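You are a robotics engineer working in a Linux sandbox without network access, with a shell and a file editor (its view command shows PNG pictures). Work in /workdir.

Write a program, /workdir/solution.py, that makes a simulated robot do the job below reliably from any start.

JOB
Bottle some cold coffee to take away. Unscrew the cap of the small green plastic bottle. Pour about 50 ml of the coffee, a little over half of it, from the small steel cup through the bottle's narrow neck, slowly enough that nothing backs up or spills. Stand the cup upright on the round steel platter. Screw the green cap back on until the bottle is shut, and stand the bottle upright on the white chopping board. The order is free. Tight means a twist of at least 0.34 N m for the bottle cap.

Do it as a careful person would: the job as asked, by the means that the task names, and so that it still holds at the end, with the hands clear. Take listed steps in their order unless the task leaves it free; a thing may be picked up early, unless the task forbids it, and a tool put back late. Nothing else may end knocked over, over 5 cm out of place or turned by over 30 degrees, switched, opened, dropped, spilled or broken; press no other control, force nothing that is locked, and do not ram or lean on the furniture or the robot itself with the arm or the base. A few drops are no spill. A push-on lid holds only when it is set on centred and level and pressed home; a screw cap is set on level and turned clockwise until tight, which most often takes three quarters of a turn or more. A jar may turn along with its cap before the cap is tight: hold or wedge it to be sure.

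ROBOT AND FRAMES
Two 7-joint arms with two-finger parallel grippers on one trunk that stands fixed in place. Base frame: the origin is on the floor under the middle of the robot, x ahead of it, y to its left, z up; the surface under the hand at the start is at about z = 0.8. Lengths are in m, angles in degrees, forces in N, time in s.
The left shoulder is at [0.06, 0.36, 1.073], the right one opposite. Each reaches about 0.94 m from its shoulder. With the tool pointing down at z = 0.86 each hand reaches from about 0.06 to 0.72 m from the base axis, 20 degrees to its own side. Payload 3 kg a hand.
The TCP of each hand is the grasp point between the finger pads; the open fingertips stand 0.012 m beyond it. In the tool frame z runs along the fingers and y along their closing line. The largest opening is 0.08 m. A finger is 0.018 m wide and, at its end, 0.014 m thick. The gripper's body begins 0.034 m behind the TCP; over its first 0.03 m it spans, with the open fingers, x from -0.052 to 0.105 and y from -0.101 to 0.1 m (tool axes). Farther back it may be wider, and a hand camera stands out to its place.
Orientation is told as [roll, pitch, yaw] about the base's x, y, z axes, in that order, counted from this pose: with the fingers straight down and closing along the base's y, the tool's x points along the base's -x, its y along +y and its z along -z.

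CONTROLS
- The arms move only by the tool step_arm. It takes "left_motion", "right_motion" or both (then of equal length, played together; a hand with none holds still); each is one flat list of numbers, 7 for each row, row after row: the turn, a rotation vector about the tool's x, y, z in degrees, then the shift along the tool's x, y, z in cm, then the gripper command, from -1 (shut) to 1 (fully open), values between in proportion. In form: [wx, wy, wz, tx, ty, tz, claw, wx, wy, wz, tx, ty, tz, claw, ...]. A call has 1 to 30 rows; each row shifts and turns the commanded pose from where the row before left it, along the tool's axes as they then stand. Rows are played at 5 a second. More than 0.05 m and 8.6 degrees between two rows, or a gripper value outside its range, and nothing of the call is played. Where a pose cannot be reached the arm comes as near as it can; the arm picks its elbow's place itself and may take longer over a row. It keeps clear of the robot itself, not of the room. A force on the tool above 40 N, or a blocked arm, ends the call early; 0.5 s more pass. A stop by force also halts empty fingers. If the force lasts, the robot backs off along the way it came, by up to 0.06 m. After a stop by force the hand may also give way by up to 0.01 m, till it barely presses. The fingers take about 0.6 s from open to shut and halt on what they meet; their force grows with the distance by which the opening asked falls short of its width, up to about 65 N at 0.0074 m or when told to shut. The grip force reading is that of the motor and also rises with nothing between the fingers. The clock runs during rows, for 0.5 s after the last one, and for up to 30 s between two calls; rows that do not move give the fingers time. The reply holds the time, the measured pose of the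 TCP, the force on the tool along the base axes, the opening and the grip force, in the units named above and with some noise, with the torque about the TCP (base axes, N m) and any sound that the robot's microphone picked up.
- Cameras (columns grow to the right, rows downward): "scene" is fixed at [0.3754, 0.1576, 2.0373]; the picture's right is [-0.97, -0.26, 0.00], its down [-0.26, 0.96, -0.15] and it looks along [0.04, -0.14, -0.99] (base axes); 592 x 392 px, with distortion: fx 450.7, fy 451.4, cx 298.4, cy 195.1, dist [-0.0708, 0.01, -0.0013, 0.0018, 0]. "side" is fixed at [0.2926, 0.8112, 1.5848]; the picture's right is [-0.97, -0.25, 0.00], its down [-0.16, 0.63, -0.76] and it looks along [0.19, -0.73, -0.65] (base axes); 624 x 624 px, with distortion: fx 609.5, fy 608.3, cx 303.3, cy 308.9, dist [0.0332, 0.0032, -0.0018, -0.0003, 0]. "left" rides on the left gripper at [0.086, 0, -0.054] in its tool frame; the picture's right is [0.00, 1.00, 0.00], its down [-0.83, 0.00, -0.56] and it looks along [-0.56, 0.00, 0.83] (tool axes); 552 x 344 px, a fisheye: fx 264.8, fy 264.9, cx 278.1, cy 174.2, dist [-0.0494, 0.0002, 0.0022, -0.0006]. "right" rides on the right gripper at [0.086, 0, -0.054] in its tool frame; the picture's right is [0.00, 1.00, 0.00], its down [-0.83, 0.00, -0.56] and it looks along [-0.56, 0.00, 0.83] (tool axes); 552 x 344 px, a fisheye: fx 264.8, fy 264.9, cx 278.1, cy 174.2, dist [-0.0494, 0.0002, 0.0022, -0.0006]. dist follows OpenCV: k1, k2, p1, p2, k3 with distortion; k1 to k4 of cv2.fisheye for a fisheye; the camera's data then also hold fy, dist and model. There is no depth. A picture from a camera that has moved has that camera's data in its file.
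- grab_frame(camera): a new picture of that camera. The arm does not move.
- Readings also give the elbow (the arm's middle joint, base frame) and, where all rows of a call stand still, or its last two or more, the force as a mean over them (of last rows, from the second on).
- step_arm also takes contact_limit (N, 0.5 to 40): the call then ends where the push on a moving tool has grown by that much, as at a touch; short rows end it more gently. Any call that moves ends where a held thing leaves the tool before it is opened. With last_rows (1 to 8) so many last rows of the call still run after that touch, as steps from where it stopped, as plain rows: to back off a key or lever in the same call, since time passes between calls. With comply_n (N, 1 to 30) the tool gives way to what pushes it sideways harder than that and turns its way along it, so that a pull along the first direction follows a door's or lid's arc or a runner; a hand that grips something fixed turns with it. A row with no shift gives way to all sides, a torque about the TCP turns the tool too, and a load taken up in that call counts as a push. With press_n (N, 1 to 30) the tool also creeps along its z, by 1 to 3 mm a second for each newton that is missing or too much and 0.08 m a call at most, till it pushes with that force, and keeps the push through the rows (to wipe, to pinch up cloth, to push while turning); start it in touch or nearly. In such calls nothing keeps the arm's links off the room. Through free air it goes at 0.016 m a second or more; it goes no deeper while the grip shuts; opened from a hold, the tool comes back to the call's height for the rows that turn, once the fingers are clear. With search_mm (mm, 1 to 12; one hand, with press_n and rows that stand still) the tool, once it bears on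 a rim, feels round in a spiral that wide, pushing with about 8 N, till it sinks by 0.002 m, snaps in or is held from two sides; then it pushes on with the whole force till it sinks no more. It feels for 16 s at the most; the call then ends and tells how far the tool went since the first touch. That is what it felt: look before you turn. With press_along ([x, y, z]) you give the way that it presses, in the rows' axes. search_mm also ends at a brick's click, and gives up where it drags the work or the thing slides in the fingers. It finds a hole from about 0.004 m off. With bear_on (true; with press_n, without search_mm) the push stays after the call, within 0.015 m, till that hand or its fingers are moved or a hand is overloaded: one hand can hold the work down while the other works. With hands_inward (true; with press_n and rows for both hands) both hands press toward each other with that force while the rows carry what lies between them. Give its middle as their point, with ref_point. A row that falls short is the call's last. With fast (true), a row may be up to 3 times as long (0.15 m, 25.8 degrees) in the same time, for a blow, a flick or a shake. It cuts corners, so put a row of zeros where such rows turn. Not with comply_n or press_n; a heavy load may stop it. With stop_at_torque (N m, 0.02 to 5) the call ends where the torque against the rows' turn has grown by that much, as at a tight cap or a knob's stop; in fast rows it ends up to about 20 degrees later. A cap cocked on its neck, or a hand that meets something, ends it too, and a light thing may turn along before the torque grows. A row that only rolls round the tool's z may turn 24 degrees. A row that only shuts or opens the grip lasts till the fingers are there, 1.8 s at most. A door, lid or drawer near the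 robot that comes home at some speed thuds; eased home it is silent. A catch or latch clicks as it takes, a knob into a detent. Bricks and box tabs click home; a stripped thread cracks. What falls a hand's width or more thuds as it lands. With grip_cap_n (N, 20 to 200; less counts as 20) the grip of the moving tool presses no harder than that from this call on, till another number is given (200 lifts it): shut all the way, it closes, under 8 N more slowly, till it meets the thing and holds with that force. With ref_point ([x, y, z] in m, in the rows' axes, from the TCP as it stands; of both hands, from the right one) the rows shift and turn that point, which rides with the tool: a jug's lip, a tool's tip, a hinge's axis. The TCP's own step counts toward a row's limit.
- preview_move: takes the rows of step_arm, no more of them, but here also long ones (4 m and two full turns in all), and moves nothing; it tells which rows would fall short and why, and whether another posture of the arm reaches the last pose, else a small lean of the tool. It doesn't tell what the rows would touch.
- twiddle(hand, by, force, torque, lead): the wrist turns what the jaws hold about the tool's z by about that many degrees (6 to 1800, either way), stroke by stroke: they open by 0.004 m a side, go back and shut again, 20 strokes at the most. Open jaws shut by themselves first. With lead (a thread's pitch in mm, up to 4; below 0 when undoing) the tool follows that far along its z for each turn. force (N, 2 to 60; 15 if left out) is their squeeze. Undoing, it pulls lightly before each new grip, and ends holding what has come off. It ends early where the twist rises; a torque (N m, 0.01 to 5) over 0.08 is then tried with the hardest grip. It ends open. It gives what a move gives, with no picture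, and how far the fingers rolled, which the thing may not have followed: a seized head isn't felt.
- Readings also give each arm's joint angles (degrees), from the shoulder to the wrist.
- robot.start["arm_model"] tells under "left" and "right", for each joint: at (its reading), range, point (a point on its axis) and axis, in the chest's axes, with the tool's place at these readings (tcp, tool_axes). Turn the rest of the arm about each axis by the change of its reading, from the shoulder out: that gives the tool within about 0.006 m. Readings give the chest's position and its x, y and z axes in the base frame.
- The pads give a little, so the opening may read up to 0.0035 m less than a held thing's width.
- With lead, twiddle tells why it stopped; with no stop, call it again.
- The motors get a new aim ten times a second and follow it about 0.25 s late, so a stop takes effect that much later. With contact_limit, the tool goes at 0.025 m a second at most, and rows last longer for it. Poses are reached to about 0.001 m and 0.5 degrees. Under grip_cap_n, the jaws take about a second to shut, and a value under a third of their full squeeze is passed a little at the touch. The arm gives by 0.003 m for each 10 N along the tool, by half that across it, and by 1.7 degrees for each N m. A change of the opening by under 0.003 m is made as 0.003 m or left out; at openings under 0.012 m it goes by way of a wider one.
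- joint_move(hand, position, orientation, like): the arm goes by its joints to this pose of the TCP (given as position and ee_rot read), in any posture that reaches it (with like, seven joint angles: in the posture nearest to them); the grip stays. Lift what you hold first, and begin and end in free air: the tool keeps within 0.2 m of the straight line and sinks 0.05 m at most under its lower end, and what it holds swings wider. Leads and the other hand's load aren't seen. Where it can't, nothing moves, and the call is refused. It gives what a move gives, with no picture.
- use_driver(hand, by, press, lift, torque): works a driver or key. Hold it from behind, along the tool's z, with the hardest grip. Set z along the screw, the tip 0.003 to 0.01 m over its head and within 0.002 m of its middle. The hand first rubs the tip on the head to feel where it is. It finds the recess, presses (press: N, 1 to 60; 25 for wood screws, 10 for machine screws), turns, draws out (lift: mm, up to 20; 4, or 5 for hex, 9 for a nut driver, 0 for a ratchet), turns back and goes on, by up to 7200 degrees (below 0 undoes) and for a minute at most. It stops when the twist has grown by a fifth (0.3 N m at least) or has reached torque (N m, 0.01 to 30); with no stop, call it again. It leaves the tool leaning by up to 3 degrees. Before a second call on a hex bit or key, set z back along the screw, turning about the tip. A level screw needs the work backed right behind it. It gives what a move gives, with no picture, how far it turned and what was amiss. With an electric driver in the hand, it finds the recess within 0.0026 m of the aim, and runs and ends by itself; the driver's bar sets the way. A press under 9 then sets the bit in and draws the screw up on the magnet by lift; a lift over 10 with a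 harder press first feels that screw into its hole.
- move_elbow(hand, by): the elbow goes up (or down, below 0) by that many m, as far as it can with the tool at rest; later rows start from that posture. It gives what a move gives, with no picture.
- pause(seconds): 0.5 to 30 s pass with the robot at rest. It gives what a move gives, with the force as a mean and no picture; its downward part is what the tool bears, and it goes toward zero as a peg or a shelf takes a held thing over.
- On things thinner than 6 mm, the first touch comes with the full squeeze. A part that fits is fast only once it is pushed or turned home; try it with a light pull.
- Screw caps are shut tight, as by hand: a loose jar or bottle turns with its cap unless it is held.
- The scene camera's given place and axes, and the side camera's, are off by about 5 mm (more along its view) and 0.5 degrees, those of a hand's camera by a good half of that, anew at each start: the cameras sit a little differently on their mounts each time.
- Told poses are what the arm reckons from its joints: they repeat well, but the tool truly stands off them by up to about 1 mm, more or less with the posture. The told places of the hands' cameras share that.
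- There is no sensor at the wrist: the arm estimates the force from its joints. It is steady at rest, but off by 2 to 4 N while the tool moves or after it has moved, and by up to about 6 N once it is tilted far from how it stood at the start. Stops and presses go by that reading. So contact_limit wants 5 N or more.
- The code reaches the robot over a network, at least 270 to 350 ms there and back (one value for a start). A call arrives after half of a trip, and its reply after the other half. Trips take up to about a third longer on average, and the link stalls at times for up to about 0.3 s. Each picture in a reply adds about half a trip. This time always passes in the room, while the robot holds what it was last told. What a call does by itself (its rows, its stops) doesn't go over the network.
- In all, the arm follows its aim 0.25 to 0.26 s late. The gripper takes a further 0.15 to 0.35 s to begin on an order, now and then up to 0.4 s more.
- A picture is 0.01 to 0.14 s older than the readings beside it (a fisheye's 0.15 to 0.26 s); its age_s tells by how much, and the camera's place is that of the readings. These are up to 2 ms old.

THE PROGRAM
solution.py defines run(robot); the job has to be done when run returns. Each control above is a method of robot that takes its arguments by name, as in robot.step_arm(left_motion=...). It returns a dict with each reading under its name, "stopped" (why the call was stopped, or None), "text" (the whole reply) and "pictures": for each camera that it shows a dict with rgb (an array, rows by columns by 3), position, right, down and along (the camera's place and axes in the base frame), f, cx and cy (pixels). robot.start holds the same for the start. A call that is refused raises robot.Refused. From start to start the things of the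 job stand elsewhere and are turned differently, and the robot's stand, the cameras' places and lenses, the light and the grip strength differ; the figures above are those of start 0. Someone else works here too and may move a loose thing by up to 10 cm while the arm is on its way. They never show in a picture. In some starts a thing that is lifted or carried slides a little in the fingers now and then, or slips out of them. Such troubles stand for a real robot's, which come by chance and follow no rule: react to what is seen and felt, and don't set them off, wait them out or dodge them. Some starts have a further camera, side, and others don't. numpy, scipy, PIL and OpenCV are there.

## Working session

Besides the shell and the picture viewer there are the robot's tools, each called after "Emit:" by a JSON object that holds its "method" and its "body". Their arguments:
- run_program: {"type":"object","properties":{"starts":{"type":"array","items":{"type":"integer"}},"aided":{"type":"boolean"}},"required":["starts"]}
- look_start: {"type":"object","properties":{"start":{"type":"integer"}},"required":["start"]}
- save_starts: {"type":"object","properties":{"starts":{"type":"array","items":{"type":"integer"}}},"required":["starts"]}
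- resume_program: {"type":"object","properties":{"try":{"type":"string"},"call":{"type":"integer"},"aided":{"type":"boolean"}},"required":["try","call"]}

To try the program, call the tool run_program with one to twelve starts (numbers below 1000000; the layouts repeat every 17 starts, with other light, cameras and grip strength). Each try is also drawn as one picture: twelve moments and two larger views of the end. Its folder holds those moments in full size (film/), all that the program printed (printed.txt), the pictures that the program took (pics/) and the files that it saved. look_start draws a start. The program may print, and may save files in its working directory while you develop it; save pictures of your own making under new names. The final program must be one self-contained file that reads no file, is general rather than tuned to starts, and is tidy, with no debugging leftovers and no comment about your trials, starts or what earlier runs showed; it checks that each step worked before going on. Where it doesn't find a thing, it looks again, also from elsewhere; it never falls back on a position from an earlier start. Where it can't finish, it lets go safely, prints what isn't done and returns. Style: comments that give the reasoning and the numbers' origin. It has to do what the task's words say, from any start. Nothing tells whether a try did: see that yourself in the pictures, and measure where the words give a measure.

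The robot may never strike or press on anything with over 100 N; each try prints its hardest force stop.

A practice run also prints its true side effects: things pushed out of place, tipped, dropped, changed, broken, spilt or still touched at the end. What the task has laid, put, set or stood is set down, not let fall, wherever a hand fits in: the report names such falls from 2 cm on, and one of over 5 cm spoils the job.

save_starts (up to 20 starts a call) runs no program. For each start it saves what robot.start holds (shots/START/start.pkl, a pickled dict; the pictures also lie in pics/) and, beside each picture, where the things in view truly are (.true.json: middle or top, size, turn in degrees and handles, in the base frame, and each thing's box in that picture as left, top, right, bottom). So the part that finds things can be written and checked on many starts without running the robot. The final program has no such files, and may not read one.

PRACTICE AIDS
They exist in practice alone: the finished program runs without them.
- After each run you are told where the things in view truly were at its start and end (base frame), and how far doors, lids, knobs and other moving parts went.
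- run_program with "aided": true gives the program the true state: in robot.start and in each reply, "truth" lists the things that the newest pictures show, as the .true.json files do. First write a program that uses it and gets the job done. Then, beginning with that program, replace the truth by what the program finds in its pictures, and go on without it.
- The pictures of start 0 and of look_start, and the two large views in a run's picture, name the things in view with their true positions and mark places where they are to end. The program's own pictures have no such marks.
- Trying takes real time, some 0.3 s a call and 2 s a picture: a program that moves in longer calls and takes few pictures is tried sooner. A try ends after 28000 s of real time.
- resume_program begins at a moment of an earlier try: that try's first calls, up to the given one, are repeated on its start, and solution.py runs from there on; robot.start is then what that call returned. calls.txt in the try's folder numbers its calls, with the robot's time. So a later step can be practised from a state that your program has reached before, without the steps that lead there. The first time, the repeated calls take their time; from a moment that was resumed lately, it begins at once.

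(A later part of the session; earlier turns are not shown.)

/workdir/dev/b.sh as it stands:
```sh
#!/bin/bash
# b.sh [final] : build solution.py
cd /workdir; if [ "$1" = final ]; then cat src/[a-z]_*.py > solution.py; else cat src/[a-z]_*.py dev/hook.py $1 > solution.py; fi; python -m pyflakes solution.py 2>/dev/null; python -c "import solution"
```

```bash
cd /workdir && dev/b.sh final && wc -l solution.py && awk 'length>100' solution.py | head && python -m pyflakes solution.py 2>&1 | head; sed -n 1,420p solution.py
```

```text
1565 solution.py
python3.13: No module named pyflakes
"""Bottle cold coffee to take away.

The left hand holds the green bottle while the right unscrews the cap and keeps it.
The left then pours 50 ml from the steel cup and stands the cup on the platter. It
holds the bottle again while the right screws the cap on; the right carries the shut
bottle to the chopping board.

All is measured with the hand cameras, by fitting known shapes to edges in their
pictures. They see a thing together with the fingers, and the cup's lip together with
the bottle's mouth, so that their own errors mostly cancel. Things are looked at again
as a hand comes up to them and while they are held, since they may be moved or slide.

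Lengths are in m and angles in degrees, in the base frame unless said otherwise.
"""
from collections import namedtuple

import cv2
import numpy as np
from scipy import ndimage, optimize
from scipy.spatial.transform import Rotation

# ---------------------------------------------------------------- shapes (m)
# The counter's height and the hand's measures are those of the robot's
# description. The things' shapes are measured in close hand-camera pictures.
COUNTER = 0.8
# Round things are given as (radius, height) from the foot up.
BODY = [(0, 0), (0.025, 0), (0.028, 0.008), (0.0325, 0.05), (0.031, 0.095),
        (0.021, 0.118), (0.0107, 0.127)]
BOTTLE_RADIUS = 0.0325
NECK_RADIUS, BORE_RADIUS, BORE_LENGTH, MOUTH = 0.0107, 0.0092, 0.018, 0.143
CAP_RADIUS, CAP_HEIGHT, CAP_SEAT = 0.0145, 0.0165, 0.130
CAP = [(0, 0), (CAP_RADIUS, 0), (CAP_RADIUS, CAP_HEIGHT - 0.001),
       (CAP_RADIUS - 0.001, CAP_HEIGHT), (0, CAP_HEIGHT)]
OPEN_BOTTLE = BODY + [(NECK_RADIUS, MOUTH), (0, MOUTH)]
SHUT_BOTTLE = BODY + [(NECK_RADIUS, CAP_SEAT)] + [(r, CAP_SEAT + z) for r, z in CAP[1:]]
CUP_HEIGHT = 0.075
CUP_RADIUS, CUP_RIM, CUP_FOOT = 0.029, 0.0281, 0.025     # radii: the bead, its crest, the foot
CUP_BORE, CUP_TAPER, CUP_DEPTH = 0.0272, 0.04, 0.073     # inside: top radius, slope, depth
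PLATTER_FLOOR = COUNTER + 0.004
PLATTER_BANDS = [(0.068, 0.082, COUNTER + 0.006), (0.084, 0.1, COUNTER + 0.016),
                 (0.102, 0.12, COUNTER + 0.022)]         # radius from, to; height
BOARD_HALF, BOARD_TOP = np.array([0.13, 0.2]), COUNTER + 0.014
POT_RADIUS = 0.038
POT = [(0, 0), (0.036, 0), (POT_RADIUS, 0.12), (0.033, 0.15), (0, 0.156)]

UP = np.array([0.0, 0.0, 1.0])
FINGERS_DOWN = np.diag([-1.0, 1.0, -1.0])
# A finger's side view: (outward from its pad, along the tool).
FINGER = [(-0.001, 0.014), (0.016, 0.014), (0.03, -0.02), (0.03, -0.04), (0.004, -0.04)]
PALM = np.array([-0.032, 0.0, -0.034])    # the body's edge that is away from the camera
CAMERA_PLACE = np.array([0.086, 0.0, -0.054])
CAMERA_BOX = np.mgrid[0.06:0.11:2j, -0.024:0.024:2j, -0.085:-0.035:2j].reshape(3, -1).T
CAMERA_AXES = np.array([[0, 1, 0], [-0.827, 0, -0.562], [-0.562, 0, 0.827]]).T


# ------------------------------------------------------------------ geometry
def unit(v):
    return v / (np.linalg.norm(v, axis=-1, keepdims=True) + 1e-12)


def turn(vector):
    """The rotation matrix of a rotation vector in degrees."""
    return cv2.Rodrigues(np.radians(np.asarray(vector, float)))[0]


def turn_vector(matrix):
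    return Rotation.from_matrix(matrix).as_rotvec(degrees=True)


def level(heading):
    """Level unit vectors at these headings (degrees from x toward y)."""
    h = np.radians(heading)
    return np.stack([np.cos(h), np.sin(h), 0 * h], -1)


def heading_of(v):
    return np.degrees(np.arctan2(v[1], v[0]))


def apart(a, b):
    """The distance of two places as seen from above."""
    return np.linalg.norm(np.asarray(a)[..., :2] - np.asarray(b)[..., :2], axis=-1)


def at_height(place, z):
    return np.array([place[0], place[1], z])


def sideways(heading, dip):
    """Tool axes: fingers toward heading and dip degrees down, camera on top."""
    ahead, d = level(heading), np.radians(dip)
    z = np.cos(d) * ahead - np.sin(d) * UP
    x = np.sin(d) * ahead + np.cos(d) * UP
    return np.column_stack([x, np.cross(z, x), z])


def downward(yaw, pitch=0.0):
    """Tool axes: fingers down, the camera looking toward the heading yaw."""
    return turn([0, 0, yaw]) @ turn([0, pitch, 0]) @ FINGERS_DOWN


# ------------------------------------------------------------------ pictures
def sample(image, uv):
    return ndimage.map_coordinates(image, [uv[..., 1], uv[..., 0]], order=1, mode="nearest")


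def without_cast(rgb):
    """The picture with its colour cast taken out: most of what is dull here is grey."""
    shares = (rgb / (rgb.mean(2, keepdims=True) + 1e-3))[rgb.mean(2) > 25]
    return np.minimum(rgb / np.median(shares[np.ptp(shares, axis=1) < 0.7], axis=0), 255)


class View:
    """A hand camera's fisheye picture with the pose that it was taken from."""

    def __init__(self, picture, tool_place, tool_axes, gap, mount):
        self.rgb = without_cast(cv2.GaussianBlur(np.float32(picture["rgb"]), (0, 0), 0.7))
        self.grey = self.rgb.mean(2)
        # Steps in the logarithm don't depend on the exposure; 20 keeps dark grain down.
        self.light = np.log(self.grey + 20)
        # These weights make grey, bread and cheese all read near nought.
        self.green = self.rgb @ np.float32([-0.7, 1.0, -0.3])
        self.focal = np.array([picture["f"], picture["fy"]])
        self.centre = np.array([picture["cx"], picture["cy"]])
        self.lens = np.r_[np.asarray(picture["dist"])[::-1], 1.0]
        self.tool_place, self.tool_axes, self.gap = tool_place, tool_axes, gap
        self.place = tool_place + tool_axes @ mount
        self.axes = tool_axes @ CAMERA_AXES
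        # The hand's body fills the picture's lowest seventh; then come the fingers.
        self.hidden = np.zeros(self.grey.shape, np.float32)
        self.hidden[len(self.rgb) * 6 // 7:] = 1
        for side in (-1, 1):
            self.cover(self.from_tool([[x, side * (gap / 2 + y), z] for x in (-0.012, 0.012)
                                       for y, z in FINGER]))

    def cover(self, points):
        """Mark what lies behind the thing with these corners as unseen."""
        hull = cv2.convexHull(self.project(points).round().astype(np.int32))
        cv2.fillConvexPoly(self.hidden, hull, 1)

    def project(self, points):
        q = (points - self.place) @ self.axes
        angle = np.arctan2(np.hypot(q[..., 0], q[..., 1]), q[..., 2])
        radius = angle * np.polyval(self.lens, np.minimum(angle, 1.6) ** 2)
        return unit(q[..., :2]) * radius[..., None] * self.focal + self.centre

    def from_tool(self, points):
        return self.tool_place + np.asarray(points) @ self.tool_axes.T

    def within(self, uv):
        """Which pixels lie in the picture and in the lens's lit circle."""
        rows, columns = self.grey.shape
        return ((uv[..., 0] > 1) & (uv[..., 0] < columns - 2) & (uv[..., 1] > 1)
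                & (uv[..., 1] < rows - 2)
                & (np.linalg.norm(uv - self.centre, axis=-1) < 0.485 * columns))

    def shows(self, uv):
        return self.within(uv) & (sample(self.hidden, uv) == 0)

    def read(self, image, points, unseen):
        """The image's values at points of the room; unseen where they don't show."""
        uv = self.project(points)
        return np.where(self.shows(uv), sample(image, uv), unseen)

    def normals(self, points, along, outward):
        """The pixels of points on an edge, and the edge's outward normals there."""
        uv = self.project(points)
        t = self.project(points + 1e-4 * along) - uv
        n = unit(np.stack([-t[..., 1], t[..., 0]], -1))
        side = (n * (self.project(points + 1e-4 * outward) - uv)).sum(-1, keepdims=True)
        return uv, np.where(side < 0, -n, n)


def falling(image, half=0.8):
    """Edge response: by how much the image falls along the normal."""
    return lambda uv, n: sample(image, uv - half * n) - sample(image, uv + half * n)


def ridge(image, half):
    """Line response: by how much the image stands above both its sides."""
    return lambda uv, n: sample(image, uv) - np.maximum(sample(image, uv - half * n),
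                                                        sample(image, uv + half * n))


def snap(view, points, along, outward, response, reach, least):
    """Seek the edge within reach pixels of each model point.

    Returns the edge pixels, their normals and which of them are clear."""
    uv, n = view.normals(points, along, outward)
    offsets = np.arange(-reach, reach + 0.01, 0.25)
    r = response(uv[:, None] + offsets[:, None] * n[:, None], n[:, None])
    peak, best = r.max(1), offsets[r.argmax(1)]
    weight = (np.maximum(r - 0.7 * peak[:, None], 1e-9)
              * (abs(offsets - best[:, None]) < 1.6))
    found = uv + n * (weight @ offsets / weight.sum(1))[:, None]
    return found, n, (peak > least) & (abs(best) < reach - 0.1) & view.within(found)


def fit_edges(edges, guess, spread, reaches):
    """Fit a model's numbers to the edges in pictures, coarse to fine.

    edges(x, reach) yields (view, points as a function of x, snap's result).
    spread is how far each number may plausibly be from its guess. Returns the
    numbers and, for each edge, the share of it that was seen where it belongs."""
    guess, spread = np.asarray(guess, float), np.asarray(spread, float)
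    x = guess

    def misses(y, seen):
        return [((view.project(points(y)) - uv) * n).sum(1) * clear
                for view, points, (uv, n, clear) in seen]

    for reach in reaches:
        seen = list(edges(x, reach))
        for _ in range(3):
            # Cauchy weights; neighbouring points share their errors, hence 0.5.
            weight = 0.5 / np.sqrt(1 + (np.concatenate(misses(x, seen)) / (0.3 * reach)) ** 2)
            x = guess + spread * optimize.least_squares(
                lambda u: np.r_[weight * np.concatenate(misses(guess + spread * u, seen)), 0.4 * u],
                (x - guess) / spread, method="lm", max_nfev=40).x
    return x, [float(np.mean(found[2] & (abs(m) < 1.2))) if len(m) else 0.0
               for m, (_, _, found) in zip(misses(x, seen), seen)]


def outline(profile, eye):
    """Points, tangents and normals on a round thing's outline as seen from eye,
    in the thing's own axes: lines along its walls and arcs on its creases."""
    profile = np.asarray(profile, float)
    sides = np.diff(profile, axis=0)
    faces = unit(sides[:, ::-1] * [1, -1])
    reach, bearing = np.hypot(eye[0], eye[1]) + 1e-9, heading_of(eye)
    parts = []
    for start, side, (n_r, n_z) in zip(profile, sides, faces):
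        if abs(n_r) < 1e-3:
            continue
        cosine = (start[0] + n_z / n_r * (start[1] - eye[2])) / reach
        if abs(cosine) < 1:
            count = int(np.linalg.norm(side) / 0.002) + 1
            r, z = (start + np.outer((np.arange(count) + 0.5) / count, side)).T
            for out in level(bearing + np.degrees(np.arccos(cosine)) * np.array([-1, 1])):
                parts.append([np.outer(r, out) + np.outer(z, UP),
                              np.tile(unit(side[0] * out + side[1] * UP), (count, 1)),
                              np.tile(n_r * out + n_z * UP, (count, 1))])
    for (r, z), below, above in zip(profile[1:-1], faces, faces[1:]):
        if below[0] * above[1] <= below[1] * above[0]:
            continue
        out = level(np.arange(0, 360, np.degrees(0.002 / r)))
        ring = r * out + z * UP
        a, b = below[0] * out + below[1] * UP, above[0] * out + above[1] * UP
        rim = (a * (eye - ring)).sum(1) * (b * (eye - ring)).sum(1) < 0
        parts.append([ring[rim], np.cross(UP, out)[rim], unit(a + b)[rim]])
    points, along, outward = (np.vstack(part) for part in zip(*parts))
    # Where a line of sight just outside still meets the thing, there is no outline.
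    r, z = profile.T
    sight = (points + 0.0005 * outward)[:, None] + np.linspace(-1, 1, 61)[:, None] * (
        z[-1] * unit(points - eye)[:, None])
    free = (apart(sight, UP) >= np.interp(sight[..., 2], z, r)).all(1)
    return points[free], along[free], outward[free]


def find_mount(view):
    """Where the camera truly sits on the hand, from the open fingers in its picture.

    Each black pad meets its pale finger in two straight edges that no background
    can spoil. The camera's small turn is left in: it counts for nothing at the
    fingers, where it matters most. Returns None if the edges don't show."""
    points, along, inward = [], [], []
    z, x = np.linspace(-0.004, 0.009, 14), np.linspace(-0.007, 0.006, 14)
    for side in (-1, 1):
        points += [np.c_[0 * z + 0.009, side * (view.gap / 2 + 0.00928 - 0.044 * z), z],
                   np.c_[x, 0 * x + side * (view.gap / 2 + 0.00828), 0 * x - 0.00612]]
        along += [[0, 0, 1]] * 14 + [[1, 0, 0]] * 14
        inward += [[0, -side, 0]] * 28
    axes = view.tool_axes
    points, along, inward = view.from_tool(np.vstack(points)), along @ axes.T, inward @ axes.T
    # The mount is off by about 3 mm; search over three times that.
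    shifts = np.mgrid[-14:15, -14:15, -14:15].reshape(3, -1).T * 0.00075
    n = view.normals(points[::2], along[::2], inward[::2])[1]
    contrast = falling(view.light, 1.5)(
        view.project(points[::2] - (shifts @ axes.T)[:, None]), n)

    def placed(shift):
        return points - axes @ shift

    def edges(shift, reach):
        yield view, placed, snap(view, placed(shift), along, inward, falling(view.grey), reach, 4)

    shift, (share,) = fit_edges(edges, shifts[np.minimum(contrast, 0.6).mean(1).argmax()],
                                [0.003] * 3, (3, 3))
    return axes.T @ (view.place - view.tool_place) + shift if share > 0.8 else None


def fit_green(view, profile, pose, guess, spread):
    """Fit a round green thing's outline. pose(x) gives its foot and its axes.
    Returns x and the share seen of the outline, hidden parts left aside."""
    def edges(x, reach):
        foot, axes = pose(x)
        parts = outline(profile, (view.place - foot) @ axes)
        uv = view.project(foot + parts[0] @ axes.T)
        # One point in 4 pixels, so that foreshortened stretches count for no more.
        kept = np.unique((uv / 4).round(), axis=0, return_index=True)[1]
        points, along, outward = (part[kept[view.shows(uv[kept])]] for part in parts)

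        def placed(y):
            foot, axes = pose(y)
            return foot + points @ axes.T

        yield view, placed, snap(view, placed(x), along @ axes.T, outward @ axes.T,
                                 falling(view.green), reach, 5)

    # The guess may be 12 mm off.
    distance = np.linalg.norm(pose(np.asarray(guess))[0] + profile[-1][1] / 2 * UP - view.place)
    reach = max(0.012 * view.focal[0] / distance, 10)
    x, (share,) = fit_edges(edges, guess, spread, (reach, reach / 2, 5, 3, 3))
    return x, share


def upright(place):
    return place, np.eye(3)


def solid(profile, scale=1.0):
    """Points all round a round thing, its radii scaled."""
    return np.vstack([scale * r * level(np.arange(0, 360, 30)) + z * UP for r, z in profile])

RING = level(np.arange(0.0, 360.0, 4.0))


class Cup:
    """The cup by its rim's middle and its axes (z up its axis), and the height of
    the coffee's level surface above that middle."""

    def __init__(self, rim, axes, surface):
        self.rim, self.axes, self.surface = rim, axes, surface
        self.axis = axes[:, 2]
        self.out = RING @ axes.T

    @property
    def tilt(self):
        return np.degrees(np.arccos(min(self.axis[2], 1.0)))

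    def bead(self, radius=CUP_RIM):
        return self.rim + radius * self.out

    def shore(self):
        """The line in which the coffee meets the wall."""
        rise = self.out[:, 2:]
        depth = (CUP_BORE * rise - self.surface) / (CUP_TAPER * rise + self.axis[2])
        return self.rim + (CUP_BORE - CUP_TAPER * depth) * self.out - depth * self.axis

    def shore_seen(self, eye):
        """Which points of the shore lie on the wall and show through the opening,
        and there the shore's tangents and the way toward the coffee."""
        shore = self.shore()
        depth = (self.rim - shore) @ self.axis
        sight = eye - shore
        through = shore + sight * (depth / (sight @ self.axis))[:, None] - self.rim
        seen = ((depth > 0.002) & (depth < CUP_DEPTH - 0.004)
                & (np.linalg.norm(through, axis=1) < CUP_BORE - 0.001))
        along = unit(np.roll(shore, -1, 0) - np.roll(shore, 1, 0))[seen]
        return seen, along, np.cross(UP, along)

    def volume(self):
        """The coffee in ml, summed over slices across the axis."""
        depth = (np.arange(300) + 0.5) * CUP_DEPTH / 300
        radius = CUP_BORE - CUP_TAPER * depth
        lean = max(np.hypot(self.axis[0], self.axis[1]), 0.01)
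        chord = np.clip((self.surface + depth * self.axis[2]) / (lean * radius), -1, 1)
        area = radius ** 2 * (np.arccos(-chord) + chord * np.sqrt(1 - chord ** 2))
        return 1e6 * CUP_DEPTH * area.mean()


def bead_response(view, rim):
    # The bead is 1.7 mm wide; its sides are sampled just clear of it.
    return ridge(view.grey, max(1.8, 0.0014 * view.focal[0] / np.linalg.norm(view.place - rim)))


def best_rim(view, rims):
    """That one of many places for an upright cup's rim where its bright bead shows best."""
    out = RING[::2]
    n = view.normals(rims.mean(0) + CUP_RIM * out, np.cross(UP, out), out)[1]
    bead = bead_response(view, rims.mean(0))(view.project(rims[:, None] + CUP_RIM * out), n)
    return rims[np.clip(bead, -5, 20).mean(1).argmax()]


def shore_contrast(view, cup):
    """How well this cup's shore parts light steel from dark coffee in the view."""
    seen, along, inward = cup.shore_seen(view.place)
    if seen.sum() < 12:
        return 0.0
    half = max(1.5, 0.001 * view.focal[0] / np.linalg.norm(view.place - cup.rim))
    return falling(view.light, half)(*view.normals(cup.shore()[seen], along, inward)).mean()


def shore_edge(view, cup_of, x, reach):
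    """The coffee's shore as an edge for fit_edges; cup_of(x) gives the cup."""
    cup = cup_of(x)
    seen, along, inward = cup.shore_seen(view.place)
    return view, lambda y: cup_of(y).shore()[seen], snap(
        view, cup.shore()[seen], along, inward, falling(view.grey), reach, 5)


def fit_standing_cup(view, rim):
    """Fit the rim, then the coffee's shore too. Returns the rim's middle, or None."""
    def cup_of(x):
        return Cup(*upright(x[:3]), x[3])

    def rim_edge(x, reach):
        yield view, lambda y: cup_of(y).bead(), snap(
            view, cup_of(x).bead(), np.cross(UP, RING), RING, bead_response(view, rim), reach, 3)

    def both_edges(x, reach):
        yield from rim_edge(x, reach)
        yield shore_edge(view, cup_of, x, reach)

    spread = [0.003, 0.003, 0.0005, 0.003]
    x, _ = fit_edges(rim_edge, np.r_[rim, 0.0], spread, (8, 4, 3))
    x = max((np.r_[x[:3], surface] for surface in np.arange(-0.068, -0.004, 0.0005)),
            key=lambda y: shore_contrast(view, cup_of(y)))
    x, shares = fit_edges(both_edges, x, spread, (3, 3))
    # Against the steel counter only part of the bead stands out.
```

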